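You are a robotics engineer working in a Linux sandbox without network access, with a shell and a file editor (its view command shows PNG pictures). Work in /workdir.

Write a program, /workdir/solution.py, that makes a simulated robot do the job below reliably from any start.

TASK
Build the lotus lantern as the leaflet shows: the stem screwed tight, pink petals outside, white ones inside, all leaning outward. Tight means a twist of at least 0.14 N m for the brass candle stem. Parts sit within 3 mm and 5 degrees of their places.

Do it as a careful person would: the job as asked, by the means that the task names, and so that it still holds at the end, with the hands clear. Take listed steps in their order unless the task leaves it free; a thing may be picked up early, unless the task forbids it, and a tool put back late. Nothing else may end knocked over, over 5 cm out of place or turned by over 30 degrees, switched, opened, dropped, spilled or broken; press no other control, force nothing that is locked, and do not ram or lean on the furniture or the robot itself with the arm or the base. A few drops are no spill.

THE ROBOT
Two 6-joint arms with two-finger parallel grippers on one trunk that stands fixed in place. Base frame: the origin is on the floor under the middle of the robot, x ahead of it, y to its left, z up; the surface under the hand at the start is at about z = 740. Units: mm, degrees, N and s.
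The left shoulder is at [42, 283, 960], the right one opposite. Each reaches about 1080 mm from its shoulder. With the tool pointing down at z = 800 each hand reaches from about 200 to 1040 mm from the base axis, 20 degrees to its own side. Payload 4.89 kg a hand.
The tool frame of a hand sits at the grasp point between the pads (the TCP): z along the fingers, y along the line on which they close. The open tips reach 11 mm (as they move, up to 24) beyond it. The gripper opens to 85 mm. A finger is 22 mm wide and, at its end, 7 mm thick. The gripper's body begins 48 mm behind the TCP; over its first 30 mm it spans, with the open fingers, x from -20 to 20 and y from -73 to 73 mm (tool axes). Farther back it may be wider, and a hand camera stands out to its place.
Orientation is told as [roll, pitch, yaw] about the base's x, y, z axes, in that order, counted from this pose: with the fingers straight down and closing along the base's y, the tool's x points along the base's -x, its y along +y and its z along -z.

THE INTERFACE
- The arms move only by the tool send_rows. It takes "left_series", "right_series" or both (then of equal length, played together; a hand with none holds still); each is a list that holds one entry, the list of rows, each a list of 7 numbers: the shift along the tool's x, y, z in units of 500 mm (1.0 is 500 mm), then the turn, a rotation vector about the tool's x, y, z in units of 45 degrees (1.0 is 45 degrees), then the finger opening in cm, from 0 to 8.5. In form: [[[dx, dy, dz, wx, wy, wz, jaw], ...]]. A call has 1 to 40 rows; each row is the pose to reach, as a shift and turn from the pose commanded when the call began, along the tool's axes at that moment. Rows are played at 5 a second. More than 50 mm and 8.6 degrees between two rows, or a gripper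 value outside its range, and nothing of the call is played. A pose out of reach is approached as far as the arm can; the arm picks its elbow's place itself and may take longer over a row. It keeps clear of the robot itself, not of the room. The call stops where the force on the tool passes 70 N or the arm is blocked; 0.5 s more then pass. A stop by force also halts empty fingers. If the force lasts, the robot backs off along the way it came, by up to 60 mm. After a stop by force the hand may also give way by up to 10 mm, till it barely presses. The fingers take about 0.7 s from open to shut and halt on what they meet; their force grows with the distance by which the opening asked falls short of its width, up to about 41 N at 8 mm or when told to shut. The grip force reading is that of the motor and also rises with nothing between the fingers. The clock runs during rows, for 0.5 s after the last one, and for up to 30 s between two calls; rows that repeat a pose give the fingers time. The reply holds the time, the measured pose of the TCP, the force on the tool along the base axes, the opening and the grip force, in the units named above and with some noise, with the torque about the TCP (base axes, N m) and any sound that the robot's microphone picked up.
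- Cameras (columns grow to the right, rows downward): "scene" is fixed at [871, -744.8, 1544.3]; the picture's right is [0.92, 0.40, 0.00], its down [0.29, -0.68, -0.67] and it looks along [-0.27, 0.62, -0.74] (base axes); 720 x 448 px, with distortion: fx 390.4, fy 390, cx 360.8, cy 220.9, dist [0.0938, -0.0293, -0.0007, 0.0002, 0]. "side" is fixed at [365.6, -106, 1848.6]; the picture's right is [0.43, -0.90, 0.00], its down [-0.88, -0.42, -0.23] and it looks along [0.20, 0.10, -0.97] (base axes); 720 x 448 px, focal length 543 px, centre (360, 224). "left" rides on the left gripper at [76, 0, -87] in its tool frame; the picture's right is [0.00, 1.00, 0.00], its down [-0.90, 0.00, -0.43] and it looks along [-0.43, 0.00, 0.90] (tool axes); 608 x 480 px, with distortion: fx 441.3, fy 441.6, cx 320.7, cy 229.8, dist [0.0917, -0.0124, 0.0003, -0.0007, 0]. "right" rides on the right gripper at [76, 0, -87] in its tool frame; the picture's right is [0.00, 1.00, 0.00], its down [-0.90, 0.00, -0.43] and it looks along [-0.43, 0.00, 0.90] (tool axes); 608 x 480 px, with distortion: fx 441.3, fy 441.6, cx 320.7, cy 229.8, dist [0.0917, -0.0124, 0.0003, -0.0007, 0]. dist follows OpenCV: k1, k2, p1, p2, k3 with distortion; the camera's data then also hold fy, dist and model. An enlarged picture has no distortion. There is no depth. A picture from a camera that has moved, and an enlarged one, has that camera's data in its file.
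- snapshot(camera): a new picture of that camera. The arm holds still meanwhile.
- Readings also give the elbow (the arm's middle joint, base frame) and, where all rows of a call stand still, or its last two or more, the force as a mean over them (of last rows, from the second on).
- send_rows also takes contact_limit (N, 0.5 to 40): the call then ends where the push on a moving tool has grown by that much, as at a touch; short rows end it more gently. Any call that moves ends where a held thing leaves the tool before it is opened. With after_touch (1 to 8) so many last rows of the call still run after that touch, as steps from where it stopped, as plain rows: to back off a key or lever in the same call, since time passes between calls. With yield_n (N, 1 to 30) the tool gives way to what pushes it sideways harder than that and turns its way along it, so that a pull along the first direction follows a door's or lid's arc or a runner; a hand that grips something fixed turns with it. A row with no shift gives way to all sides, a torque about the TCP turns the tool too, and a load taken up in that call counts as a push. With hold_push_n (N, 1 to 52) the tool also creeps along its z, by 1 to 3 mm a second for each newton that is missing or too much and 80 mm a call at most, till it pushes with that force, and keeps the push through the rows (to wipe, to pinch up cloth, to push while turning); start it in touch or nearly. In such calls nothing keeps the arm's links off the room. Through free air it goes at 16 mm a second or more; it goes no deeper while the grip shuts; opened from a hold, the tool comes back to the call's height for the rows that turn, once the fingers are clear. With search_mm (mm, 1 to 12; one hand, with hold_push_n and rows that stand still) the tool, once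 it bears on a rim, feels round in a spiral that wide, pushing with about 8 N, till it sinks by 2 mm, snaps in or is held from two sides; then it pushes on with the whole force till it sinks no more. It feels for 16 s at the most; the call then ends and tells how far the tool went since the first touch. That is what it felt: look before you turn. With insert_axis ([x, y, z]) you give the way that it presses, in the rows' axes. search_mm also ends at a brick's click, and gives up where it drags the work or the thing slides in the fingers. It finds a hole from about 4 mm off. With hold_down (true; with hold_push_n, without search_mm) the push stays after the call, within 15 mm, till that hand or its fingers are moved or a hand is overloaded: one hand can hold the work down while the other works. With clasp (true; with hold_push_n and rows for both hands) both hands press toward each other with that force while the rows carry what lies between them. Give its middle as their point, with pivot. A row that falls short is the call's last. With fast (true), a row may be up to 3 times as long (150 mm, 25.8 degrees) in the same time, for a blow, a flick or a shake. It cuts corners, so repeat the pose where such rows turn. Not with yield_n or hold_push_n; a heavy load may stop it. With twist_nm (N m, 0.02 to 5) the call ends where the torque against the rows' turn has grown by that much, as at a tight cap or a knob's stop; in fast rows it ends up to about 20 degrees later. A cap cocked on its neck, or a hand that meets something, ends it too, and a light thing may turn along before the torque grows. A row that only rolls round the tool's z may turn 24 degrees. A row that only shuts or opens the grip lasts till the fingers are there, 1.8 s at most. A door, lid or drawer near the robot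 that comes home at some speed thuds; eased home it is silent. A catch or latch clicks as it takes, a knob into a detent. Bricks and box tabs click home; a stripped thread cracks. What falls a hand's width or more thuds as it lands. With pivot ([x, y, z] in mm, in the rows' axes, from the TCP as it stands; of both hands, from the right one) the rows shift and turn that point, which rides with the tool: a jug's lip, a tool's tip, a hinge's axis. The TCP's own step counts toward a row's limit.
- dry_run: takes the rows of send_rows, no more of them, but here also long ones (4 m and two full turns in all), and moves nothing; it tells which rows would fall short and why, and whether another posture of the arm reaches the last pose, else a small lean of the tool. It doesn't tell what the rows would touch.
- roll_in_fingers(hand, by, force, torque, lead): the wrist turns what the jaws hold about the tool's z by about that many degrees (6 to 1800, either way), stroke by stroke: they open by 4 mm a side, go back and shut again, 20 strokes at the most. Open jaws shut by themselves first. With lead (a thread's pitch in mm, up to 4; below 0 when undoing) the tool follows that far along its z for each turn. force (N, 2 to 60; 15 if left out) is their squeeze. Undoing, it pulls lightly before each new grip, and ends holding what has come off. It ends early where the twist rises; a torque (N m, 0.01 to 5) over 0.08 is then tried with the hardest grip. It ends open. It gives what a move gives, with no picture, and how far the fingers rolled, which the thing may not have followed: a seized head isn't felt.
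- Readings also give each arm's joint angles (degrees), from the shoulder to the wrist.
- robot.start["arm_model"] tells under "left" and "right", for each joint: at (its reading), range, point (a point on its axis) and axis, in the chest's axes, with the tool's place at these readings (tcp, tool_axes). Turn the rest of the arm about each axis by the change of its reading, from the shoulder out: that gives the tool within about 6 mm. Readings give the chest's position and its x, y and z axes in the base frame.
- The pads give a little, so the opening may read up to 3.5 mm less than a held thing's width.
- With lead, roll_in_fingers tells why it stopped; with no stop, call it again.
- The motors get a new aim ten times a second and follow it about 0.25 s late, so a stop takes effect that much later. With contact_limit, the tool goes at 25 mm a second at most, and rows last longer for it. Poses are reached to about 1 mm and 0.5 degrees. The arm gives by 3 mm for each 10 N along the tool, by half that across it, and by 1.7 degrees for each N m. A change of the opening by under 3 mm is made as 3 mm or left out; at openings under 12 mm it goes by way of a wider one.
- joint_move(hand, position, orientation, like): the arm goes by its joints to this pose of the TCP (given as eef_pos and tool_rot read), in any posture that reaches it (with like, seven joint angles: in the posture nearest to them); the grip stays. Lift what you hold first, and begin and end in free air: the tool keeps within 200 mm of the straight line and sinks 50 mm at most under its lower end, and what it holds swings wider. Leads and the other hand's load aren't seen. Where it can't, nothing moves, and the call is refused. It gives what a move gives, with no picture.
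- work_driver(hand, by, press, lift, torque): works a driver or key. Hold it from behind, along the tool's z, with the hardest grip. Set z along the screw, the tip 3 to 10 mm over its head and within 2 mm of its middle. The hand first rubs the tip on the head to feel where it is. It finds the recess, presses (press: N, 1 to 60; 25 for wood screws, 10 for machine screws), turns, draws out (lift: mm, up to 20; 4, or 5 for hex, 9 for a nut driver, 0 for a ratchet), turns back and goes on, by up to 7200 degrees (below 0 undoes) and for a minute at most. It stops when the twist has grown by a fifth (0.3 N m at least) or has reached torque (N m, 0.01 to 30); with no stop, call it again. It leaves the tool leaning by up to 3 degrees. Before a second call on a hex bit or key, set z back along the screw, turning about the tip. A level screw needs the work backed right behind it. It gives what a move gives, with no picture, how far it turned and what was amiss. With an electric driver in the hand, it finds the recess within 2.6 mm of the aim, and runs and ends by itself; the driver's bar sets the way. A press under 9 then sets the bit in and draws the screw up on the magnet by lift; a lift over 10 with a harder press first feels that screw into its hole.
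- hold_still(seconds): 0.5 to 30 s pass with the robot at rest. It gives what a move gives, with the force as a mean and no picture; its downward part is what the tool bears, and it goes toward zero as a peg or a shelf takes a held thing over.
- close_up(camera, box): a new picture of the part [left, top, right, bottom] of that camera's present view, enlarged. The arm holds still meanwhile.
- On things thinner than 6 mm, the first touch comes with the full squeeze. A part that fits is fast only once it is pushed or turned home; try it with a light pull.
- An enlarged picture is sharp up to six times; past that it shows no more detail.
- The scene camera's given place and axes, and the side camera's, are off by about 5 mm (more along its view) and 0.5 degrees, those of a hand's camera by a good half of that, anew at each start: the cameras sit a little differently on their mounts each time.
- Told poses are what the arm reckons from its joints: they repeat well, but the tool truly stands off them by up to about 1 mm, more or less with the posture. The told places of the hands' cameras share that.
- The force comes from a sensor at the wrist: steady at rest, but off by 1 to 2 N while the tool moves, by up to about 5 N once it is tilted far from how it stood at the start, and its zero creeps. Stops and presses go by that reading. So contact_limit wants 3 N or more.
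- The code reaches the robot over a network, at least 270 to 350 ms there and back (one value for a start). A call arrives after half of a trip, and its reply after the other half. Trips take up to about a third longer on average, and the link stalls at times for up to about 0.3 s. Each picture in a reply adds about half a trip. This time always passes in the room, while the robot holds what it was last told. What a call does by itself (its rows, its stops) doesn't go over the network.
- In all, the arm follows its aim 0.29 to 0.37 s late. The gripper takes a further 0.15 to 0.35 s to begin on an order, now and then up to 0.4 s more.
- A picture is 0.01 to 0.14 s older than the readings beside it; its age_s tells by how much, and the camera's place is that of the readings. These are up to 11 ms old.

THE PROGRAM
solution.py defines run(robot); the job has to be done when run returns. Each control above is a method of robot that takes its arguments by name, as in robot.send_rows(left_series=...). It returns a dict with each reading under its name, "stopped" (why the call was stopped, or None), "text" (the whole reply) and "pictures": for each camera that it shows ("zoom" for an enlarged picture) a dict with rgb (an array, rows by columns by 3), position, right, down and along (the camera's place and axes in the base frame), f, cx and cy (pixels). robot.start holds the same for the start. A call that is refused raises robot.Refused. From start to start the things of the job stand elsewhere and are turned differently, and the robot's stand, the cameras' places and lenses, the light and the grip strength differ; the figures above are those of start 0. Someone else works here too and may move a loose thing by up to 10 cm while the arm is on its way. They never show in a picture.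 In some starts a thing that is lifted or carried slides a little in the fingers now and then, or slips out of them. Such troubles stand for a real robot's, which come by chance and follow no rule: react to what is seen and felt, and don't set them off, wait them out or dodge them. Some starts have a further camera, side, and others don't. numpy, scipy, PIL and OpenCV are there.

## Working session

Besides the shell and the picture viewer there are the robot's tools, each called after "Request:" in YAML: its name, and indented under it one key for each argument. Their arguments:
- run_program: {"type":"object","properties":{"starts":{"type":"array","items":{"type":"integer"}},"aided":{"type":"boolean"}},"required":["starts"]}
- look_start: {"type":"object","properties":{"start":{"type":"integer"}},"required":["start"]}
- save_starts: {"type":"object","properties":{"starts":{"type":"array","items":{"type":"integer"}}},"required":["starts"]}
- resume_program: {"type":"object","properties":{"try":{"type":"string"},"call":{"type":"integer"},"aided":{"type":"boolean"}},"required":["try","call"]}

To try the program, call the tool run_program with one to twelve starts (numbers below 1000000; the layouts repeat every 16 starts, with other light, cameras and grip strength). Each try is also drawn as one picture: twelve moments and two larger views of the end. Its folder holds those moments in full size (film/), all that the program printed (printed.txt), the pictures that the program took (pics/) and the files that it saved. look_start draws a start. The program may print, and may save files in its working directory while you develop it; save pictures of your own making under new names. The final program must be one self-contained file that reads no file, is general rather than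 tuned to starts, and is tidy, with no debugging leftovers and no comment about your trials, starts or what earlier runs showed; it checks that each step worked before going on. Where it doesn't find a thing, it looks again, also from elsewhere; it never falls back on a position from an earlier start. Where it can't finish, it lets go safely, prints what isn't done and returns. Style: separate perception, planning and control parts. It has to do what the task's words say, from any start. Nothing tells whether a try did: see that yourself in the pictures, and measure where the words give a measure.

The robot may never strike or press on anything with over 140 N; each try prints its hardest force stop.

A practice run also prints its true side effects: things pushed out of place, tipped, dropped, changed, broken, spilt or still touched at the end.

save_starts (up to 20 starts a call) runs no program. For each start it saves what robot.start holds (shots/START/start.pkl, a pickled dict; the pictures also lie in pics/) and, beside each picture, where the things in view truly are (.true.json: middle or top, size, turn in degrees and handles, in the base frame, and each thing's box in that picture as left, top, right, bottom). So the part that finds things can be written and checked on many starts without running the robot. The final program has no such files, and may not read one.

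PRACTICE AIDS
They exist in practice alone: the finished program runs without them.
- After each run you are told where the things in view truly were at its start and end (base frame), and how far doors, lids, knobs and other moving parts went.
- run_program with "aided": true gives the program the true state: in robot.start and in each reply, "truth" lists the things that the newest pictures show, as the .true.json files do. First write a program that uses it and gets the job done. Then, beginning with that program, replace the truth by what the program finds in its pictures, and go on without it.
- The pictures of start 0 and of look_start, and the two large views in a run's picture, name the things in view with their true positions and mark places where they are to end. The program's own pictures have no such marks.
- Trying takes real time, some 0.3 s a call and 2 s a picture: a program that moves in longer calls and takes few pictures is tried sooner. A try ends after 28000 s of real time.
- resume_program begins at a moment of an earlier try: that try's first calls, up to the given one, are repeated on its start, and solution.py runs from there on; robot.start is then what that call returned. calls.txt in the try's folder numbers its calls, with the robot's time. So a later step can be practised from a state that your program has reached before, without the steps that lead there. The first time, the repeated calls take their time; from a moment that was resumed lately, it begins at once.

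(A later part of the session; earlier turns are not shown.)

```bash
cd /workdir; cat src/35_find.py src/50_body.py
```

```text
# ======================================================================================
# Perception: finding the things on the table
# ======================================================================================

MAP_CORNER, MAP_STEP, MAP_CELLS = np.array([150.0, -760.0]), 2.0, (500, 720)


@dataclass(eq=False)
class Part:
    kind: str
    pose: np.ndarray
    support: float = 1.0

    @property
    def cloud(self):
        return transform(self.pose, SHAPE[self.kind].cloud)

    @property
    def middle(self):
        return transform(self.pose, PETAL[self.kind].waist if self.kind in PETAL else [0, 0, 0])


def map_point(cells):
    return MAP_CORNER + MAP_STEP * np.asarray(cells, float)


def top_view(view, z):
    """What a view shows at height z, as a map with x down its rows; and where it shows it."""
    rows, columns = (np.arange(n // 10 + 2) * 10 - 5.5 for n in MAP_CELLS)
    spots = map_point(grid(rows, columns))
    pixels = view.project(np.c_[spots, np.full(len(spots), z)]).astype(np.float32)
    pixels = cv2.resize(pixels.reshape(len(rows), len(columns), 2), None, fx=10, fy=10)
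    pixels = np.ascontiguousarray(pixels[10:-10, 10:-10])
    seen = cv2.remap(view.clear, pixels[..., 0], pixels[..., 1], cv2.INTER_NEAREST)
    return view.sample(view.colours, pixels), seen > 0


def greenness(colours):
    red, green, blue = cv2.split(colours)
    return np.clip(8 * (green - np.maximum(red, blue)) / (red + green + blue + 0.2), 0, 0.5) * 2


def warmth(colours):
    """Near 0 for the table, 0.5 for wood, more for brass and amber."""
    red, green, blue = cv2.split(colours)
    return np.clip((red - blue) / (red + 0.1), 0, 1) * (green > 0.9 * blue)


def paleness(colours):
    return np.log(colours.min(axis=2) + 0.2)


def pinkness(colours):
    red, green, blue = cv2.split(colours)
    return (np.minimum(red, 1.5 * blue - 0.5 * green) + blue - 2 * green) / (red + blue + 0.1)


def mosaic(views, z, measure):
    """A measure of colour over the table, averaged over the views that show each place."""
    maps = [top_view(view, z) for view in views]
    count = sum(seen.astype(np.float32) for _, seen in maps)
    return sum(measure(colours) * seen for colours, seen in maps) / np.maximum(count, 1), count > 0


def masked_mean(values, seen, kernel):
    kernel = kernel.astype(np.float32) / kernel.sum()
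    seen = seen.astype(np.float32)
    share = cv2.filter2D(seen, -1, kernel, borderType=cv2.BORDER_CONSTANT)
    total = cv2.filter2D(values * seen, -1, kernel, borderType=cv2.BORDER_CONSTANT)
    return total / np.maximum(share, 0.05), share


def disc_spots(values, seen, radius, count):
    """The places where a disc of this radius stands out most from its surroundings."""
    reach = int((radius + 12) / MAP_STEP)
    distance = MAP_STEP * np.hypot(*np.mgrid[-reach:reach + 1, -reach:reach + 1])
    inside, share = masked_mean(values, seen, distance < radius - 1)
    around, _ = masked_mean(values, seen, (distance > radius + 4) & (distance < radius + 12))
    score = (inside - around) * np.clip(2.5 * share - 1, 0, 1)
    spots = []
    for _ in range(count):
        cell = np.unravel_index(score.argmax(), score.shape)
        spots.append(map_point(cell))
        cv2.circle(score, (int(cell[1]), int(cell[0])), int(radius / MAP_STEP), -9.0, -1)
    return spots


def views_of(views, points, most=4):
    """The nearest views that show most of these points."""
    showing = [view for view in views if view.sees(points).mean() > 0.6]
    return sorted(showing, key=lambda view: -view.scale(points[0]))[:most]


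def fit_base(views, guess, reaches=(3, 2, 1, 0.6), hidden=None):
    return fit_shape(BASE, views, guess, guess, [6, 6, 0.3, 0.01, 0.01, 5], reaches, hidden)


def find_base(views):
    """The green disc; the darkness of its slots tells how it is turned."""
    slots = np.array([slot_pose(np.eye(4), colour, i)[:3, 3]
                      for colour in SLOT_RING for i in range(6)])
    trials = grid(span(-9, 9, 1.5), span(-9, 9, 1.5), np.arange(0, 60, 2.0))
    turned = np.array([slots @ turn_z(angle).T for angle in np.arange(0, 60, 2.0)])
    points = turned[(trials[:, 2] / 2).astype(int)] + (trials * [1, 1, 0])[:, None]
    fits = []
    for spot in disc_spots(*mosaic(views, BASE_TOP, greenness), BASE_RADIUS, 3):
        centre = np.array([*spot, BASE_TOP])
        for view in views_of(views, centre + slots, 2):
            pixels = view.project((centre + points).reshape(-1, 3)).reshape(len(trials), -1, 2)
            green = view.layers["green"]
            sigma = max(0.6, view.scale(centre))
            darkness = (cv2.GaussianBlur(green, (0, 0), sigma) + 5) / (
                cv2.GaussianBlur(green, (0, 0), 6 * sigma) + 5)
            x, y, angle = trials[view.sample(darkness, pixels).mean(axis=1).argmin()]
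            fits.append(fit_base([view], pose_of(centre + [x, y, 0], turn_z(angle)), (2, 1.5, 1)))
    best = max(fits, key=lambda fit: fit.evidence, default=None)
    return best.pose if best and best.support > 0.4 else None


def find_leaflet(views):
    """The long pale edge with which the leaflet stands on the table."""
    values, seen = mosaic(views, TABLE_Z, paleness)
    offsets = MAP_STEP * np.stack(np.mgrid[-30:31, -62:63], -1) * 2
    values, seen = values[::2, ::2], seen[::2, ::2]
    best = (-np.inf, None)
    for angle in np.arange(-24, 25, 2.0):
        ahead, aside = np.moveaxis(offsets @ turn_z(angle)[:2, :2], -1, 0)
        along = np.abs(aside) < LEAFLET.HALF_WIDTH
        paper, share = masked_mean(values, seen, along & (ahead > 0) & (ahead < 16))
        table, _ = masked_mean(values, seen, (along & (ahead < 0) & (ahead > -16))
                               | (~along & (np.abs(aside) < 240) & (np.abs(ahead) < 16)))
        score = (paper - table) * (share > 0.7)
        cell = np.unravel_index(score.argmax(), score.shape)
        if score[cell] > best[0]:
            best = (score[cell], pose_of([*map_point(2 * np.array(cell)), TABLE_Z], turn_z(angle)))
    if best[0] < 0.12:
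        return None
    return fit_shape(LEAFLET, views, best[1], best[1], [8, 25, 0.1, 0.01, 0.01, 3],
                     (14, 10, 6, 3)).pose


def find_racks(views):
    """The wooden boards, as (shape, pose)."""
    values, _ = mosaic(views, RACK_TOP, lambda c: warmth(c) * np.clip(c[..., 0], 0, 1))
    wood = cv2.morphologyEx((values > 0.27).astype(np.uint8), cv2.MORPH_CLOSE, np.ones((7, 7)))
    wood = cv2.morphologyEx(wood, cv2.MORPH_OPEN,
                            cv2.getStructuringElement(cv2.MORPH_ELLIPSE, (17, 17)))
    racks = []
    for contour in cv2.findContours(wood, cv2.RETR_EXTERNAL, cv2.CHAIN_APPROX_NONE)[0]:
        if not 12000 < cv2.contourArea(contour) * MAP_STEP ** 2 < 70000:
            continue
        centre, _, angle = cv2.minAreaRect(contour[:, 0, ::-1].copy())
        tries = []
        for shape, quarter in itertools.product(RACKS, (0, 90)):
            guess = pose_of([*map_point(centre), RACK_TOP], turn_z(angle + quarter))
            near = views_of(views, transform(guess, shape.points))
            if near:
                tries.append((shape, fit_shape(shape, near, guess, guess,
                                               [15, 15, 0.1, 0.01, 0.01, 6], (16, 10, 5, 2.5))))
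        shape, fit = max(tries, key=lambda found: found[1].support, default=(None, None))
        if fit and fit.support > 0.15:
            racks.append((shape, fit.pose))
    return racks


def fit_round(kind, views, guess, spread=(6, 6, 1, 0.01, 0.01), reaches=(5, 3, 2, 1), hidden=None):
    fit = fit_shape(ROUND[kind], views, guess, guess, [*spread, 0.01], reaches, hidden)
    return Part(kind, fit.pose, fit.support)


def find_round(kind, views, ruled_out):
    """The stem, liner or tealight where it stands on the table or on a board."""
    shape, found = ROUND[kind], []
    for floor in (TABLE_Z, RACK_TOP + 2):
        top = floor + shape.height
        values, seen = mosaic(views, top, paleness if kind == "tealight" else warmth)
        for spot in disc_spots(values, seen, shape.radius, 10):
            guess = pose_of([*spot, top])
            near = views_of(views, transform(guess, shape.cloud))
            if near and not ruled_out(guess[:3, 3], near[0].eye):
                found.append(fit_round(kind, near, guess))
        best = max(found, key=lambda part: part.support, default=None)
        if best and best.support > 0.45:
            return best
    return None


def fit_petal(kind, views, guess, spread=(6, 6, 3, 6, 4, 8), reaches=(5, 3, 2, 1), hidden=None):
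    """`spread`: shifts across, along and up, then pitch, roll and yaw about the waist."""
    across = unit(guess[:3, 0] * [1, 1, 0])
    frame = pose_of(transform(guess, PETAL[kind].waist), np.c_[across, np.cross(UP, across), UP])
    fit = fit_shape(PETAL[kind], views, guess, frame, spread, reaches, hidden)
    return Part(kind, fit.pose, fit.support)


def glass_blobs(view, kind):
    """Outlines of the patches that may be a petal's glass, whole and sharply bounded."""
    if kind == "pink":
        values, levels = pinkness(view.colours), (0.05, 0.09, 0.14)
    else:
        values, levels = paleness(view.colours), np.arange(-0.3, 1.0, 0.09)
    edge = cv2.erode(view.clear, np.ones((5, 5)), borderValue=0) == 0
    blobs = []
    for level in levels:
        mask = cv2.morphologyEx((values > level).astype(np.uint8), cv2.MORPH_OPEN, np.ones((3, 3)))
        for contour in cv2.findContours(mask, cv2.RETR_LIST, cv2.CHAIN_APPROX_NONE)[0]:
            area = -cv2.contourArea(contour, oriented=True)
            if area < 150 or edge[contour[:, 0, 1], contour[:, 0, 0]].mean() > 0.12:
                continue
            moments = cv2.moments(contour)
            centre = np.array([moments["m10"], moments["m01"]]) / moments["m00"]
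            spot = view.on_level(centre, TABLE_Z + 20)[0]
            solidity = area / cv2.contourArea(cv2.convexHull(contour))
            if 450 < area / view.scale(spot) ** 2 < 6500 and solidity > 0.8:
                blobs.append((solidity * area ** 0.08, centre, spot, contour))
    kept = []
    for blob in sorted(blobs, key=lambda blob: -blob[0]):
        if all(np.linalg.norm(blob[2] - other[2]) > 8 for other in kept):
            kept.append(blob)
    return [blob[1:] for blob in kept]


@lru_cache(maxsize=None)
def petal_attitudes(kind, unusual):
    """Poses, but for yaw and place, in which a petal may lie or stand."""
    shape = PETAL[kind]

    def resting(pitch, roll=0.0, lift=0.0):
        rotation = turn_x(pitch) @ turn_z(roll)
        return pose_of([0, 0, TABLE_Z + 1.3 + lift - (shape.cloud @ rotation[2]).min()], rotation)

    if unusual:
        return [resting(pitch, roll, lift) for pitch in range(-120, 170, 22)
                for roll in (0, -40, 40) for lift in (0, 24, 50)]
    return ([resting(pitch) for pitch in shape.rests] + [resting(-RESTING_LEAN, lift=5)]
            + [resting(shape.rests[0], lift=RACK_TOP - TABLE_Z)])


def petal_guesses(view, kind, centre, contour, unusual, count):
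    """The poses whose outlines look most like this blob."""
    shape = PETAL[kind]
    inside = np.zeros(view.rgb.shape[:2], np.uint8)
    cv2.drawContours(inside, [contour], -1, 1, -1)
    distance = (cv2.distanceTransform(inside, cv2.DIST_L2, 3)
                + cv2.distanceTransform(1 - inside, cv2.DIST_L2, 3))
    outline = (shape.wire + 1.5 * shape.inward)[::2]
    middle = np.average(shape.rim * [0, 1, 1], axis=0, weights=shape.rim[:, 0])
    yaws = np.array([turn_z(angle) for angle in range(0, 360, 6)])
    guesses = []
    for attitude in petal_attitudes(kind, unusual):
        rotations = yaws @ attitude[:3, :3]
        anchor = view.on_level(centre, transform(attitude, middle)[2])[0]
        points = anchor + (outline - middle) @ rotations.transpose(0, 2, 1)
        pixels = view.project(points.reshape(-1, 3)).reshape(len(yaws), -1, 2)
        misfit = np.minimum(view.sample(distance, pixels) / view.scale(anchor), 6).mean(axis=1)
        for i in np.flatnonzero((misfit <= np.roll(misfit, 1)) & (misfit < np.roll(misfit, -1))):
            guesses.append((misfit[i], pose_of(anchor - rotations[i] @ middle, rotations[i])))
    return [pose for misfit, pose in sorted(guesses, key=lambda g: g[0])[:count] if misfit < 4]


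def same_petal(a, b):
    """Whether two finds lie so much upon each other that they must be one petal."""
    gaps = np.linalg.norm(a.cloud[::3, None, :2] - b.cloud[None, ::2, :2], axis=2)
    return a.kind == b.kind and np.mean(gaps.min(axis=1) < 6) > 0.6


def explained(part, view, pixel):
    hull = cv2.convexHull(view.project(part.cloud).astype(np.float32))
    depth = cv2.pointPolygonTest(hull, tuple(map(float, pixel)), True)
    return depth > 6 * view.scale(part.middle)


def find_petals(kind, views, ruled_out, known=(), unusual=False):
    """The petals of one colour that the views show, other than those already known."""
    found = []
    blobs = [(view, *blob) for view in views for blob in glass_blobs(view, kind)]
    blobs.sort(key=lambda blob: np.linalg.norm(blob[1] - blob[0].centre) / blob[0].focal[0])
    for view, centre, spot, contour in blobs:
        sure = [*known, *(part for part in found if part.support > 0.6)]
        if ruled_out(spot, view.eye) or any(explained(part, view, centre) for part in sure):
            continue
        tries = []
        for guess in petal_guesses(view, kind, centre, contour, unusual, 8 if unusual else 5):
            near = views_of(views, transform(guess, PETAL[kind].cloud[::4]), 3)
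            spread = (8, 8, 12, 12, 20, 10) if unusual else (6, 6, 3, 6, 4, 8)
            tries += [fit_petal(kind, near, guess, spread)] if near else []
        tries = [part for part in tries if part.cloud[:, 2].min() > TABLE_Z - 7]
        best = max(tries, key=lambda part: part.support, default=None)
        if best and best.support > 0.42 and looks_like(best, view):
            found.append(best)
    kept = []
    for part in sorted(found, key=lambda part: -part.support):
        if not any(same_petal(part, other) for other in [*known, *kept]):
            kept.append(part)
    return kept


def looks_like(part, view):
    """Whether a petal's glass has the colour of its kind."""
    glass = transform(part.pose, PETAL[part.kind].rim[3:-3] * [0, 1, 1])
    colours = view.sample(view.colours, view.project(glass)[None])
    if part.kind == "pink":
        return np.median(pinkness(colours)) > 0.06
    return np.median(pinkness(colours)) < 0.06 and np.median(warmth(colours)) < 0.3

# ======================================================================================
# Control: moving the arms and taking pictures
# ======================================================================================

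ROW_SHIFT, ROW_TURN, ROWS_PER_CALL = 46.0, 8.2, 40


class Setback(Exception):
    """A step went wrong in a way that a new look and a new try may mend."""


def path_to(start, goal, step=ROW_SHIFT):
    """Evenly spaced poses from `start` (left out) to `goal`."""
    distance, angle = gap_between(start, goal)
    count = int(max(1, np.ceil(distance / step), np.ceil(angle / ROW_TURN)))
    return [blend(start, goal, (k + 1) / count) for k in range(count)]


class Arm:
    """What is known of one arm: where it is told to be, where it is, and what it feels."""

    def __init__(self, hand, start):
        self.hand = hand
        self.kinematics = Kinematics(hand, start["arm_model"][hand],
                                     np.array(start["chest position"], float))
        self.mount = CAMERA_MOUNT
        self.read(start)
        self.aim = self.tool
        self.opening = min(self.width, WIDE_OPEN)

    def read(self, reply):
        angles = Rotation.from_euler("xyz", reply[self.hand + "_tool_rot"], degrees=True)
        self.tool = pose_of(reply[self.hand + "_eef_pos"], angles.as_matrix() @ TOOL_DOWN)
        self.width = float(reply[self.hand + "_width"])
        self.force = np.array(reply[self.hand + "_ft_force"], float)
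        self.torque = np.array(reply[self.hand + "_ft_torque"], float)

    def row(self, pose, opening):
        step = inverse(self.aim) @ pose
        return [*map(float, step[:3, 3] / 500), *map(float, turn_vector(step[:3, :3]) / 45),
                float(np.clip(opening, 0, WIDE_OPEN)) / 10]


class Body:
    """The robot's controls in terms of poses."""

    def __init__(self, robot):
        self.robot = robot
        self.arms = {hand: Arm(hand, robot.start) for hand in HANDS}
        self.reply = robot.start

    def take_in(self, reply):
        self.reply = reply
        for arm in self.arms.values():
            arm.read(reply)

    def play(self, paths, openings=None, settle=0, **options):
        """Lead the hands along their paths together.  Returns why the robot stopped, if it did."""
        length = max(map(len, paths.values())) + settle
        paths = {hand: path + path[-1:] * (length - len(path)) for hand, path in paths.items()}
        for hand, opening in (openings or {}).items():
            self.arms[hand].opening = opening
        done = 0
        while done < length:
            count = min(self.rows_that_fit(hand, path[done:]) for hand, path in paths.items())
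            series = {hand + "_series": [[self.arms[hand].row(pose, self.arms[hand].opening)
                                          for pose in path[done:done + count]]]
                      for hand, path in paths.items()}
            self.take_in(self.robot.send_rows(**series, **options))
            done += count
            stopped = self.reply["stopped"]
            for hand, path in paths.items():
                arm = self.arms[hand]
                distance, angle = gap_between(arm.tool, path[done - 1])
                if distance > 8 or angle > 4:
                    stopped = stopped or "fell short"
            for hand, path in paths.items():
                self.arms[hand].aim = self.arms[hand].tool if stopped else path[done - 1]
            if stopped:
                return stopped
        return None

    def rows_that_fit(self, hand, path):
        """How many of these poses one call can take; a row can't turn by more than half a turn."""
        fits = [gap_between(self.arms[hand].aim, pose)[1] < 172 for pose in path[:ROWS_PER_CALL]]
        return (fits + [False]).index(False)

    def move(self, hand, goal, opening=None, step=ROW_SHIFT, settle=0, **options):
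        return self.play({hand: path_to(self.arms[hand].aim, goal, step)},
                         None if opening is None else {hand: opening}, settle, **options)

    def set_fingers(self, hand, opening):
        """Shut or open the fingers, and tell how wide they then stand."""
        self.move(hand, self.arms[hand].aim, opening)
        return self.arms[hand].width

    def wait(self, seconds=0.5):
        self.take_in(self.robot.hold_still(seconds=seconds))

    def look(self, hand, points=None):
        """A picture from a hand's camera; given points, an enlarged one that holds them all."""
        arm = self.arms[hand]
        if points is None:
            picture = self.robot.snapshot(camera=hand)["pictures"][hand]
        else:
            picture = self.robot.close_up(camera=hand,
                                          box=self.frame_for(hand, points))["pictures"]["zoom"]
        axes = Rotation.from_matrix(np.c_[picture["right"], picture["down"], picture["along"]])
        tool = pose_of(arm.tool[:3, 3], axes.as_matrix() @ CAMERA_MOUNT[:3, :3].T)
        return View(picture, hand, tool, min(arm.width + 1, WIDE_OPEN), arm.mount)

    def frame_for(self, hand, points):
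        arm = self.arms[hand]
        whole = View(self.robot.start["pictures"][hand], hand, arm.tool, arm.width, arm.mount)
        pixels = np.clip(whole.project(points), 0, whole.size)
        low, high = pixels.min(axis=0), pixels.max(axis=0)
        size = whole.size * np.clip(np.max((high - low) / whole.size), 0.2, 1.0)
        corner = np.clip((low + high - size) / 2, 0, whole.size - size)
        return [int(v) for v in np.r_[corner, corner + size]]
```

```bash
cd /workdir; cat dev/lib.py dev/xl.py dev/t_find.py dev/build.sh; cat dev/x5.py dev/x6.py dev/x4.py dev/x3.py
```

```text
import glob,os,pickle,json,sys
_src=''.join(open(f).read()+'\n' for f in sorted(glob.glob('/workdir/src/*.py')))
open('/tmp/lib_all.py','w').write(_src)
exec(compile(_src,'/tmp/lib_all.py','exec'))
np.set_printoptions(precision=2,suppress=True,linewidth=170)
def view_of(pic,hand,pos,opening=85,mount=CAMERA_MOUNT):
    Rc=Rotation.from_matrix(np.c_[pic['right'],pic['down'],pic['along']]).as_matrix()
    return View(pic,hand,pose_of(pos,Rc@CAMERA_MOUNT[:3,:3].T),opening,mount)
def draw(view,shape,pose,im=None,k=1):
    if im is None: im=cv2.resize(view.rgb[:,:,::-1],None,fx=k,fy=k,interpolation=cv2.INTER_CUBIC)
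    e=shape.edges(transform(inverse(pose),view.eye)); P=transform(pose,e.points); ok=e.visible&view.sees(P)
    for p,w in zip(view.project(P)[ok],e.weight[ok]):
        cv2.circle(im,tuple((((p+.5)*k-.5)*16).astype(int)),14,(255,0,0) if w==1 else (0,255,0) if w<.5 else (0,0,255),-1,cv2.LINE_AA,4)
    return im
def load_view(f):
    d,extra=pickle.load(open(f+'.pkl','rb')); v=View.__new__(View); v.__dict__.update(d); return v,extra
def truth_pose(colour,c,yaw,phi):
    ctr=np.array([0,69/2-1.75,75/2]) if colour=='pink' else np.array([0,25/2-1.75,93/2])
    R=turn_z(yaw)@turn_x(phi); return pose_of(np.array(c)-R@ctr,R)
def rpy(p): return Rotation.from_matrix(p[:3,:3]).as_euler('xyz',degrees=True)
def montage(ims,cols,out,k=1):
    h,w=ims[0].shape[:2]; ims=[cv2.resize(i,(int(w*k),int(h*k)),interpolation=cv2.INTER_AREA) for i in ims]
    ims+= [ims[0]*0]*(-len(ims)%cols)
    cv2.imwrite(out,np.vstack([np.hstack(ims[i:i+cols]) for i in range(0,len(ims),cols)]))
def survey(n):
    f=glob.glob('/workdir/runs/00[78]_start%d/survey.pkl'%(n+16))[0]
    return [view_of(p,h,e) for h,p,e,r in pickle.load(open(f,'rb'))]
def truths(n):
    T={}
    for f in glob.glob('/workdir/shots/%d/pics/*.true.json'%(n%16)):
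        for t in json.load(open(f))['things']: T[(t['name'],tuple(t['centre']))]=t
    return list(T.values())
def ctr_of(p):
    if p.kind in PETAL: return transform(p.pose,[0,69/2-1.75,75/2] if p.kind=='pink' else [0,25/2-1.75,93/2])
    return p.pose[:3,3]-[0,0,SHAPE[p.kind].height/2]
def compare(p,T):
    c=ctr_of(p); t=min([t for t in T if p.kind in t['name']],key=lambda t:np.linalg.norm(c-t['centre']))
    d=c-t['centre']
    if p.kind in PETAL: return np.linalg.norm(d[:2]),d[2],wrap(azimuth(p.pose[:3,0])-t['yaw']),angle_between(p.pose[:3,2],UP)-t['tilt']
    return np.linalg.norm(d[:2]),d[2],0,0
import pickle,json
np.set_printoptions(precision=2,suppress=True,linewidth=170)
def look_pose(target,az,el,dist,mount=CAMERA_MOUNT):
    a,e=np.radians([az,el]); z=np.array([np.cos(a)*np.cos(e),np.sin(a)*np.cos(e),-np.sin(e)]); y=np.array([np.cos(a)*np.sin(e),np.sin(a)*np.sin(e),np.cos(e)])
    return pose_of(np.array(target)-z*dist,np.c_[np.cross(y,z),y,z])@inverse(mount)
def down(p,yaw=0): return pose_of(p,turn_z(yaw)@TOOL_DOWN)
def draw(view,shape,pose,im=None,k=1):
    if im is None: im=cv2.resize(view.rgb[:,:,::-1],None,fx=k,fy=k,interpolation=cv2.INTER_CUBIC)
    e=shape.edges(transform(inverse(pose),view.eye)); P=transform(pose,e.points); ok=e.visible&view.sees(P)
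    for p,w in zip(view.project(P)[ok],e.weight[ok]):
        cv2.circle(im,tuple((((p+.5)*k-.5)*16).astype(int)),14,(255,0,0) if w==1 else (0,255,0) if w<.5 else (0,0,255),-1,cv2.LINE_AA,4)
    return im
def save(name,view,extra=None):
    cv2.imwrite(name+'.png',view.rgb[:,:,::-1]); pickle.dump((dict(view.__dict__),extra),open(name+'.pkl','wb'))
def truth_of(robot):
    return [t for t in robot.start['truth']]
def rep(b,hand,tag):
    a=b.arms[hand]; print('%s t=%.0f'%(tag,b.reply['time_s']),a.tool[:3,3],turn_vector(a.tool[:3,:3]@TOOL_DOWN),'w',a.width,b.reply[hand+'_grip_force'],'F',a.force,'T',a.torque,b.reply['stopped'] or '')
def calib(b,base,hands=HANDS):
    views=[]
    for h in hands:
        home=b.arms[h].aim
        for az,el,d in ((0,64.5,280),(70,80,240),(-70,55,240)):
            b.move(h,look_pose(base[:3,3],az,el,d),settle=2)
            views.append(b.look(h,transform(base,circle(88))))
        b.move(h,home)
    m,base,n=calibrate(views,base)
    for h in hands: b.arms[h].mount=m[h]
    print('calib',n,base[:3,3],azimuth(base[:3,0]),[(v[:3,3],turn_vector(CAMERA_MOUNT[:3,:3].T@v[:3,:3])) for v in m.values()])
    pickle.dump((m,base),open('calib.pkl','wb'))
    return base
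def see_base(b,h,base,name=None):
    v=b.look(h,transform(base,circle(90)))
    f=fit_shape(BASE,[v],base,base,[5,5,.2,.01,.01,5],(5,3,2,1,.6))
    print('base',f.pose[:3,3],azimuth(f.pose[:3,0]),f.support)
    if name: save(name,v)
    return f.pose
class Proxy:
    def __init__(s,robot,n):
        s.robot=robot; s.start=pickle.load(open('/workdir/shots/%d/start.pkl'%n,'rb')); s.start.update({k:v for k,v in robot.hold_still(seconds=0.5).items() if k!='pictures'})
    def __getattr__(s,k): return getattr(s.robot,k)
def resumed(robot,n,cal):
    b=Body(Proxy(robot,n)); m,base=pickle.load(open('/workdir/runs/%s/calib.pkl'%cal,'rb'))
    for h in HANDS: b.arms[h].mount=m[h]
    return b,base
def truth_pose(colour,c,yaw,phi):
    ctr=np.array([0,69/2-1.75,75/2]) if colour=='pink' else np.array([0,25/2-1.75,93/2])
    R=turn_z(yaw)@turn_x(phi); return pose_of(np.array(c)-R@ctr,R)
def edge_grip(colour,beta,deeper):
    # tool pose in the petal frame: y across, camera (tool +x) on the inner side (-y)
    z=np.array([0,-np.sin(np.radians(beta)),-np.cos(np.radians(beta))]); x=np.array([0,-np.cos(np.radians(beta)),np.sin(np.radians(beta))])
    S=PETAL[colour]
    return pose_of(S.waist-z*(finger_reach(S.width)-deeper),np.c_[x,np.cross(z,x),z])
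def rpy(p): return Rotation.from_matrix(p[:3,:3]).as_euler('xyz',degrees=True)
def go(b,h,goal,**kw):
    # go by the wrist roll that stays inside the joint range
    a=b.arms[h]; path=path_to(a.aim,goal); j=[a.kinematics.solve(p) for p in [a.aim]+path]
    j7=np.array([q[0][5] for q in j])
    if np.abs(np.diff(j7)).max()>90:
        k=np.abs(np.diff(j7)).argmax(); mid=blend(a.aim,goal,.5)@pose_of(rotation=turn_z(180))
        b.move(h,mid)
    r=b.move(h,goal,**kw)
    if r: rep(b,h,'STOP '+r[:30])
    return r
def any_grip(anchor,width,beta,deeper,flip=1):
    z=np.array([0,-np.sin(np.radians(beta)),-np.cos(np.radians(beta))]); x=flip*np.array([0,-np.cos(np.radians(beta)),np.sin(np.radians(beta))])
    return pose_of(np.array(anchor)-z*(finger_reach(width)-deeper),np.c_[x,np.cross(z,x),z])
def fit_held(S,v,guess,name=None,reaches=(4,3,2,1,.6)):
    f=fit_shape(S,[v],guess,pose_of(transform(guess,S.waist),guess[:3,:3]),[3,3,3,5,3,3],reaches)
    if name: cv2.imwrite(name+'.png',draw(v,S,f.pose))
    print(name,round(f.support,2),f.values); return f.pose
exec(open('/workdir/dev/lib.py').read())
import time
ims=[]
for n in map(int,sys.argv[1:]):
    vs=survey(n); T=truths(n); t0=time.process_time()
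    base=find_base(vs); tb=[t for t in T if 'base' in t['name']][0]
    leaf=find_leaflet(vs); racks=find_racks(vs); t1=time.process_time()
    ro=lambda p,eye: bool(LEAFLET.hides(transform(inverse(leaf),[p]),transform(inverse(leaf),eye))[0])
    rs=[find_round(k,vs,ro) for k in ROUND]; t2=time.process_time()
    ps=[p for k in PETAL for p in find_petals(k,vs,ro)]; t3=time.process_time()
    print(n,'base',None if base is None else (base[:2,3]-tb['centre'][:2],round(wrap(azimuth(base[:3,0])-tb['yaw'],60),1)),'leaf',leaf[:2,3].round(),round(azimuth(leaf[:3,0])),'racks',[(int(s.half[1]),p[:2,3].round(),round(azimuth(p[:3,0]))) for s,p in racks],'t %.1f %.1f %.1f'%(t1-t0,t2-t1,t3-t2))
    print('   ',' '.join('%s %.2f(%.0f,%.0f)'%(p.kind[0],p.support,*compare(p,T)[:2]) if p else 'NONE' for p in rs),'|',len(ps),' '.join('%s%.2f%s'%(p.kind[0],p.support,'' if (np.abs(compare(p,T))<[6,5,4,6]).all() else '!(%.0f,%.0f,%.0f,%.0f)'%compare(p,T)) for p in ps))
    maps=[top_view(v,750) for v in vs]; im=(sum(c*s[...,None] for c,s in maps)/np.maximum(sum(s*1. for c,s in maps),1)[...,None]*120).clip(0,255).astype(np.uint8)[...,::-1].copy()
    px=lambda P:((np.array(P)[:,:2]-MAP_CORNER)/MAP_STEP)[:,::-1].round().astype(int)
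    for P,col in [(transform(p,s.points),(255,0,0)) for s,p in racks]+[(transform(leaf,LEAFLET.edges(0).points),(0,0,255))]+[(transform(p.pose,PETAL[p.kind].wire),(0,160,0)) for p in ps]+[(p.cloud,(255,0,255)) for p in rs if p]:
        for q in px(P): cv2.circle(im,tuple(map(int,q)),1,col,-1)
    ims.append(np.ascontiguousarray(im[::-1,::-1][40:460,30:]))
montage(ims,3,'v/find_%s.png'%sys.argv[1],.9)
#!/bin/bash
# usage: dev/build.sh [extra files] -> solution.py
cd /workdir
python3 - "$@" <<'P'
import glob,sys
parts=[open(f).read().strip('\n') for f in sorted(glob.glob('src/*.py'))+sys.argv[1:]]
open('solution.py','w').write('\n\n\n'.join(parts)+'\n')
P
python3 -m py_compile solution.py && wc -l solution.py
def run(robot):
    b=Body(robot); R=b.arms['right']; L=b.arms['left']
    b.play({'left':path_to(L.aim,down([520,380,1000])),'right':path_to(R.aim,down([520,-400,1000]))})
    base=calib(b,pose_of([703,-14,763],turn_z(96)))
    c=base[:3,3]
    s=np.array([451,-251,776.])
    b.move('right',down(s+[0,0,60])); b.move('right',down(s+[0,0,10]),70,step=15)
    b.set_fingers('right',0)
    b.move('right',down(s+[0,0,90]),step=20); 
    b.move('right',down([c[0]+1.8,c[1],826]),settle=2); save('stem_over',b.look('right'))
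    b.move('left',look_pose(c+[0,0,20],-90,25,300),settle=2)
    b.move('right',down([c[0]+1.8,c[1],800]),step=2,contact_limit=4); rep(b,'right','touch off 1.8')
    b.move('right',down([c[0]+3.2,c[1],826]));b.move('right',down([c[0]+3.2,c[1],800]),step=2,contact_limit=4); rep(b,'right','touch off 3.2')
    b.move('right',down([c[0]+1,c[1],826]));b.move('right',down([c[0]+1,c[1],800]),step=2,contact_limit=4); rep(b,'right','touch off 1')
    r=robot.roll_in_fingers(hand='right',by=1500,force=20,torque=0.06,lead=1.5); b.take_in(r); R.aim=R.tool; R.opening=R.width
    rep(b,'right','roll'); print([l for l in r['text'].split('\n') if not l.startswith(('left_','right_','chest','truth'))][:6])
    base=see_base(b,'left',base)
    b.set_fingers('right',0); rep(b,'right','grip')
    for k in range(40):
        b.move('right',R.aim@pose_of(rotation=turn_z(2)),settle=1); print('%.1f %.2f'%(turn_vector(R.tool[:3,:3]@TOOL_DOWN)[2],R.torque[2]),[l for l in b.reply['text'].split('\n') if 'sound' in l or 'hear' in l],end='; ')
        if k%4==3:
            nb=see_base(b,'left',base)
            if abs(azimuth(nb[:3,0])-azimuth(base[:3,0]))>4: break
    b.set_fingers('right',75); b.move('right',shifted(R.aim,[0,0,100]))
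def run(robot):
    b=Body(robot); R=b.arms['right']; L=b.arms['left']
    T=[t for t in json.load(open('/workdir/shots/3/pics/000_scene.true.json'))['things'] if t['name']=='lantern base'][0]
    b.play({'left':path_to(L.aim,down([520,380,1000])),'right':path_to(R.aim,down([450,-500,1000]))})
    base=calib(b,pose_of(T['centre'][:2]+[763],turn_z(T['yaw'])),['left'])
    S=PETAL['pink']; P=truth_pose('pink',[571,306,781],-90,-4)
    G=edge_grip('pink',-20,9)
    go(b,'left',backed(P@G,70),opening=85,settle=2); v=b.look('left',transform(P,S.cloud*1.15))
    P=fit_held(S,v,P,'p0'); print(P[:3,3],rpy(P))
    b.set_fingers('left',68)
    b.move('left',backed(P@G,12)); b.move('left',P@G,step=4,contact_limit=4); rep(b,'left','at pink')
    b.set_fingers('left',0); rep(b,'left','pink')
    b.move('left',shifted(L.aim,20*P[:3,2]),step=5); rep(b,'left','out'); b.move('left',shifted(L.aim,[0,0,80]),step=20)
    slots=[slot_pose(base,'pink',i) for i in range(6)]
    i=int(np.argmin([abs(wrap(azimuth(s[:3,1])-20)) for s in slots])); slot=slots[i]; held=inverse(G)
    go(b,'left',shifted(slot,[0,0,70])@inverse(held)); b.move('left',shifted(slot,[0,0,12])@inverse(held),step=20,settle=2)
    v=b.look('left'); held=inverse(v.tool)@fit_held(S,v,v.tool@held)
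    for dx,dy in [(0,0),(0,.6),(0,-.6),(0,1),(0,-1),(0,1.5),(0,-1.5),(.7,0),(-.7,0),(1.2,0),(-1.2,0),(0,0)]:
        b.move('left',slot@pose_of([dx,dy,4])@inverse(held),step=10,settle=2)
        v=b.look('left'); p=fit_held(S,v,v.tool@held,None,(2,1,.6)); held=inverse(v.tool)@p
        hid=lambda pts,eye:S.hides(transform(inverse(p),pts),transform(inverse(p),eye))
        g=fit_shape(BASE,[v],base,base,[3,3,.2,.01,.01,3],(3,2,1,.6),hid); slot=slot_pose(g.pose,'pink',i)
        b.move('left',slot@pose_of([dx,dy,1.5])@inverse(held),settle=1); e0=(inverse(slot)@L.tool@held)[:3,3]
        b.move('left',slot@pose_of([dx,dy,-18])@inverse(held),step=1.5,contact_limit=3)
        print('try',dx,dy,'base',g.values[:3],'before',e0,'after',(inverse(slot)@L.tool@held)[:3,3],L.force)
        b.move('left',shifted(L.aim,[0,0,3.5-(inverse(slot)@L.tool@held)[2,3]]),step=5)
    b.move('left',slot@pose_of([0,0,-18])@inverse(held),step=1.5,contact_limit=8); print((inverse(slot)@L.tool@held)[:3,3],L.force)
    b.set_fingers('left',64); b.move('left',backed(L.aim,60),settle=2); p=slot@pose_of([0,0,-14],turn_x(-4))
    v=b.look('left',transform(p,S.cloud*1.1)); p=fit_held(S,v,p,'pink_free'); print((inverse(slot)@p)[:3,3],rpy(inverse(slot)@p))
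def run(robot):
    b,base=resumed(robot,0,'009_start0'); R=b.arms['right']; L=b.arms['left']
    L.opening=0
    base=base@pose_of(rotation=turn_z(-8))
    S=PETAL['pink']; G=edge_grip('pink',-20,9)
    slots=[slot_pose(base,'pink',i) for i in range(6)]
    i=int(np.argmin([abs(wrap(azimuth(s[:3,1])-90)) for s in slots])); slot=slots[i]
    for k in range(4):
        b.move('left',shifted(L.aim,[0,0,-1]),settle=2); rep(b,'left','push')
        v=b.look('left'); p=fit_held(S,v,v.tool@inverse(G)); print((inverse(slot)@p)[:3,3],rpy(inverse(slot)@p))
    b.move('left',shifted(L.aim,[0,0,3]),settle=1); rep(b,'left','ease')
    b.set_fingers('left',64); b.move('left',backed(L.aim,60),settle=2)
    v=b.look('left',transform(p,S.cloud)); p=fit_held(S,v,p,'pink_free'); print((inverse(slot)@p)[:3,3],rpy(inverse(slot)@p)); save('pink_free0',v,p)
    go(b,'left',down([520,350,1000]),opening=85)
    S=PETAL['white']; P=truth_pose('white',[514,-105,746],7,109)
    A=any_grip([0,0,7],15,109,6.5,-1)
    go(b,'right',backed(P@A,60),settle=2); v=b.look('right',transform(P,S.cloud*1.15)); save('wt',v,P)
    f=fit_shape(S,[v],P,pose_of(transform(P,S.waist)),[5,5,.5,1,1,5],(4,3,2,1,.6)); print(f.support,f.values); cv2.imwrite('white_table.png',draw(v,S,f.pose)); P=f.pose
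    b.set_fingers('right',28)
    T=P@A; T[2,3]=740+1.5+finger_reach(15)
    b.move('right',backed(T,10)); b.move('right',T,step=3,contact_limit=4); rep(b,'right','at white')
    b.set_fingers('right',0); rep(b,'right','white'); A=inverse(P)@T
    b.move('right',shifted(R.aim,[0,0,100]),step=20,settle=2)
    v=b.look('right'); p=fit_held(S,v,v.tool@inverse(A),'white_A'); A=inverse(p)@v.tool; save('wa',v,p)
    H=pose_of([480,0,870],turn_z(180)@turn_x(62))
    B=any_grip(S.waist,42,15,9)
    go(b,'right',H@A,settle=2); rep(b,'right','held')
    t=transform(H,[0,10,45])
    for i,(az,el) in enumerate([(-90,20),(-60,10),(-30,25),(-10,45),(-120,20)]):
        go(b,'left',look_pose(t,az,el,290),settle=2); v=b.look('left',t+box_corners([-35]*3,[35]*3)); save('out%d'%i,v,R.tool@inverse(A))
    go(b,'left',backed(H@B,120)); b.move('left',backed(H@B,50),settle=2)
    v=b.look('left',transform(H,S.cloud*1.1)); p=fit_held(S,v,H,'white_B0'); save('wb0',v,p)
    b.set_fingers('left',56); b.move('left',p@B,step=10); rep(b,'left','B at'); rep(b,'right','A')
    b.set_fingers('left',0); rep(b,'left','B shut'); rep(b,'right','A')
    b.set_fingers('right',35); b.move('right',backed(R.aim,60)); rep(b,'left','B alone')
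    v=b.look('left'); p=fit_held(S,v,p,'white_B1'); held=inverse(v.tool)@p
    go(b,'right',down([480,-300,1000]),opening=85)
    H=pose_of([560,100,930],turn_z(180)@turn_x(0))
    go(b,'left',H@inverse(held),settle=2); v=b.look('left',transform(H,S.cloud*1.1)); p=fit_held(S,v,H,'white_B2'); save('wb2',v,p);  held=inverse(v.tool)@p
    t=transform(H,[0,10,45])
    for i,(az,el) in enumerate([(90,15),(50,10),(20,5),(0,15),(125,15)]):
        go(b,'right',look_pose(t,az,el,290),settle=2); save('outb%d'%i,b.look('right',t+box_corners([-35]*3,[35]*3)),p)
    go(b,'right',look_pose(t,60,15,290))
    go(b,'right',down([520,-300,1000]))
    slots=[slot_pose(base,'white',i) for i in range(6)]
    i=int(np.argmin([abs(wrap(azimuth(s[:3,1])-120)) for s in slots])); slot=slots[i]
    go(b,'left',shifted(slot,[0,0,80])@inverse(held)); b.move('left',shifted(slot,[0,0,5])@inverse(held),step=20,settle=2)
    v=b.look('left'); save('hover',v)
    p=fit_held(S,v,v.tool@held,None,(2,1,.6))
    hid=lambda pts,eye:S.hides(transform(inverse(p),pts),transform(inverse(p),eye))
    g=fit_shape(BASE,[v],base,base,[3,3,.2,.01,.01,3],(3,2,1,.6),hid); print(g.support,g.values)
    cv2.imwrite('hover_fit.png',draw(v,BASE,g.pose,draw(v,S,p,k=2),k=2))
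    slot=slot_pose(g.pose,'white',i); held=inverse(v.tool)@p
    for k in range(5):
        b.move('left',shifted(slot,[0,0,6-3*(k%2)])@inverse(held),settle=1)
        e=(inverse(slot)@L.tool@held)[:3,3]; print(e)
        if np.abs(e[:2]).max()<.25: break
    b.move('left',shifted(slot,[0,0,-22])@inverse(held),step=1.5,contact_limit=4); rep(b,'left','ins'); print((inverse(slot)@L.tool@held)[:3,3])
    v=b.look('left'); save('inserted',v)
    p=fit_held(S,v,v.tool@held); print((inverse(slot)@p)[:3,3],rpy(inverse(slot)@p))
    b.set_fingers('left',50); b.move('left',backed(L.aim,70),settle=2)
    v=b.look('left',transform(p,S.cloud)); p=fit_held(S,v,p,'white_free'); print((inverse(slot)@p)[:3,3],rpy(inverse(slot)@p)); save('white_free0',v,p)
def run(robot):
    b,base=resumed(robot,0,'009_start0'); R=b.arms['right']; L=b.arms['left']
    base=base@pose_of(rotation=turn_z(-8))
    S=PETAL['pink']; P=truth_pose('pink',[466,183,742],-22,-48)
    G=edge_grip('pink',-20,9)
    go(b,'left',backed(P@G,70),opening=85,settle=2); v=b.look('left',transform(P,S.cloud*1.15))
    f=fit_shape(S,[v],P,pose_of(transform(P,S.waist)),[5,5,.5,1,1,5],(4,3,2,1,.6)); print(f.support,f.values); cv2.imwrite('pink_table.png',draw(v,S,f.pose)); P=f.pose
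    b.set_fingers('left',68)
    b.move('left',backed(P@G,12)); b.move('left',P@G,step=4,contact_limit=4); rep(b,'left','at pink')
    b.set_fingers('left',0); rep(b,'left','pink')
    b.move('left',shifted(L.aim,[0,0,100]),step=20)
    H=pose_of([560,100,930],turn_z(180)@turn_x(0))
    go(b,'left',H@G,settle=2); rep(b,'left','held')
    v=b.look('left'); save('in0',v); v=b.look('left',transform(H,S.cloud*1.1)); save('in1',v,G)
    f=fit_shape(S,[v],v.tool@inverse(G),v.tool,[3,.5,3,2,5,2],(4,3,2,1,.6)); print(f.support,f.values); cv2.imwrite('pink_hand.png',draw(v,S,f.pose))
    t=transform(H,[0,20,35])
    for i,(az,el) in enumerate([(90,25),(90,5),(60,15),(30,15),(0,25),(120,15)]):
        go(b,'right',look_pose(t,az,el,290),settle=2); save('out%d'%i,b.look('right',t+box_corners([-40]*3,[40]*3)),(v.tool,G))
    go(b,'right',look_pose(t,60,15,290))
    go(b,'right',down([520,-300,1000]))
    held=inverse(v.tool)@f.pose
    slots=[slot_pose(base,'pink',i) for i in range(6)]
    i=int(np.argmin([abs(wrap(azimuth(s[:3,1])-90)) for s in slots])); slot=slots[i]
    go(b,'left',shifted(slot,[0,0,70])@inverse(held)); b.move('left',shifted(slot,[0,0,5])@inverse(held),step=20,settle=2)
    v=b.look('left'); save('hover',v)
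    f=fit_shape(S,[v],v.tool@held,v.tool,[3,.5,3,2,5,2],(2,1,.6)); print(f.support,f.values)
    hid=lambda pts,eye:S.hides(transform(inverse(f.pose),pts),transform(inverse(f.pose),eye))
    g=fit_shape(BASE,[v],base,base,[3,3,.2,.01,.01,3],(3,2,1,.6),hid); print(g.support,g.values)
    cv2.imwrite('hover_fit.png',draw(v,BASE,g.pose,draw(v,S,f.pose,k=2),k=2))
    slot=slot_pose(g.pose,'pink',i); held=inverse(v.tool)@f.pose
    for k in range(5):
        b.move('left',shifted(slot,[0,0,6-3*(k%2)])@inverse(held),settle=1)
        e=(inverse(slot)@L.tool@held)[:3,3]; print(e)
        if np.abs(e[:2]).max()<.25: break
    b.move('left',shifted(slot,[0,0,-22])@inverse(held),step=1.5,contact_limit=3); rep(b,'left','ins'); print((inverse(slot)@L.tool@held)[:3,3])
    b.wait(); rep(b,'left','ins')
    v=b.look('left'); save('inserted',v)
    f=fit_shape(S,[v],v.tool@held,v.tool,[3,.5,3,2,5,2],(3,2,1,.6)); print(f.support,f.values,(inverse(slot)@f.pose)[:3,3],rpy(inverse(slot)@f.pose))
```

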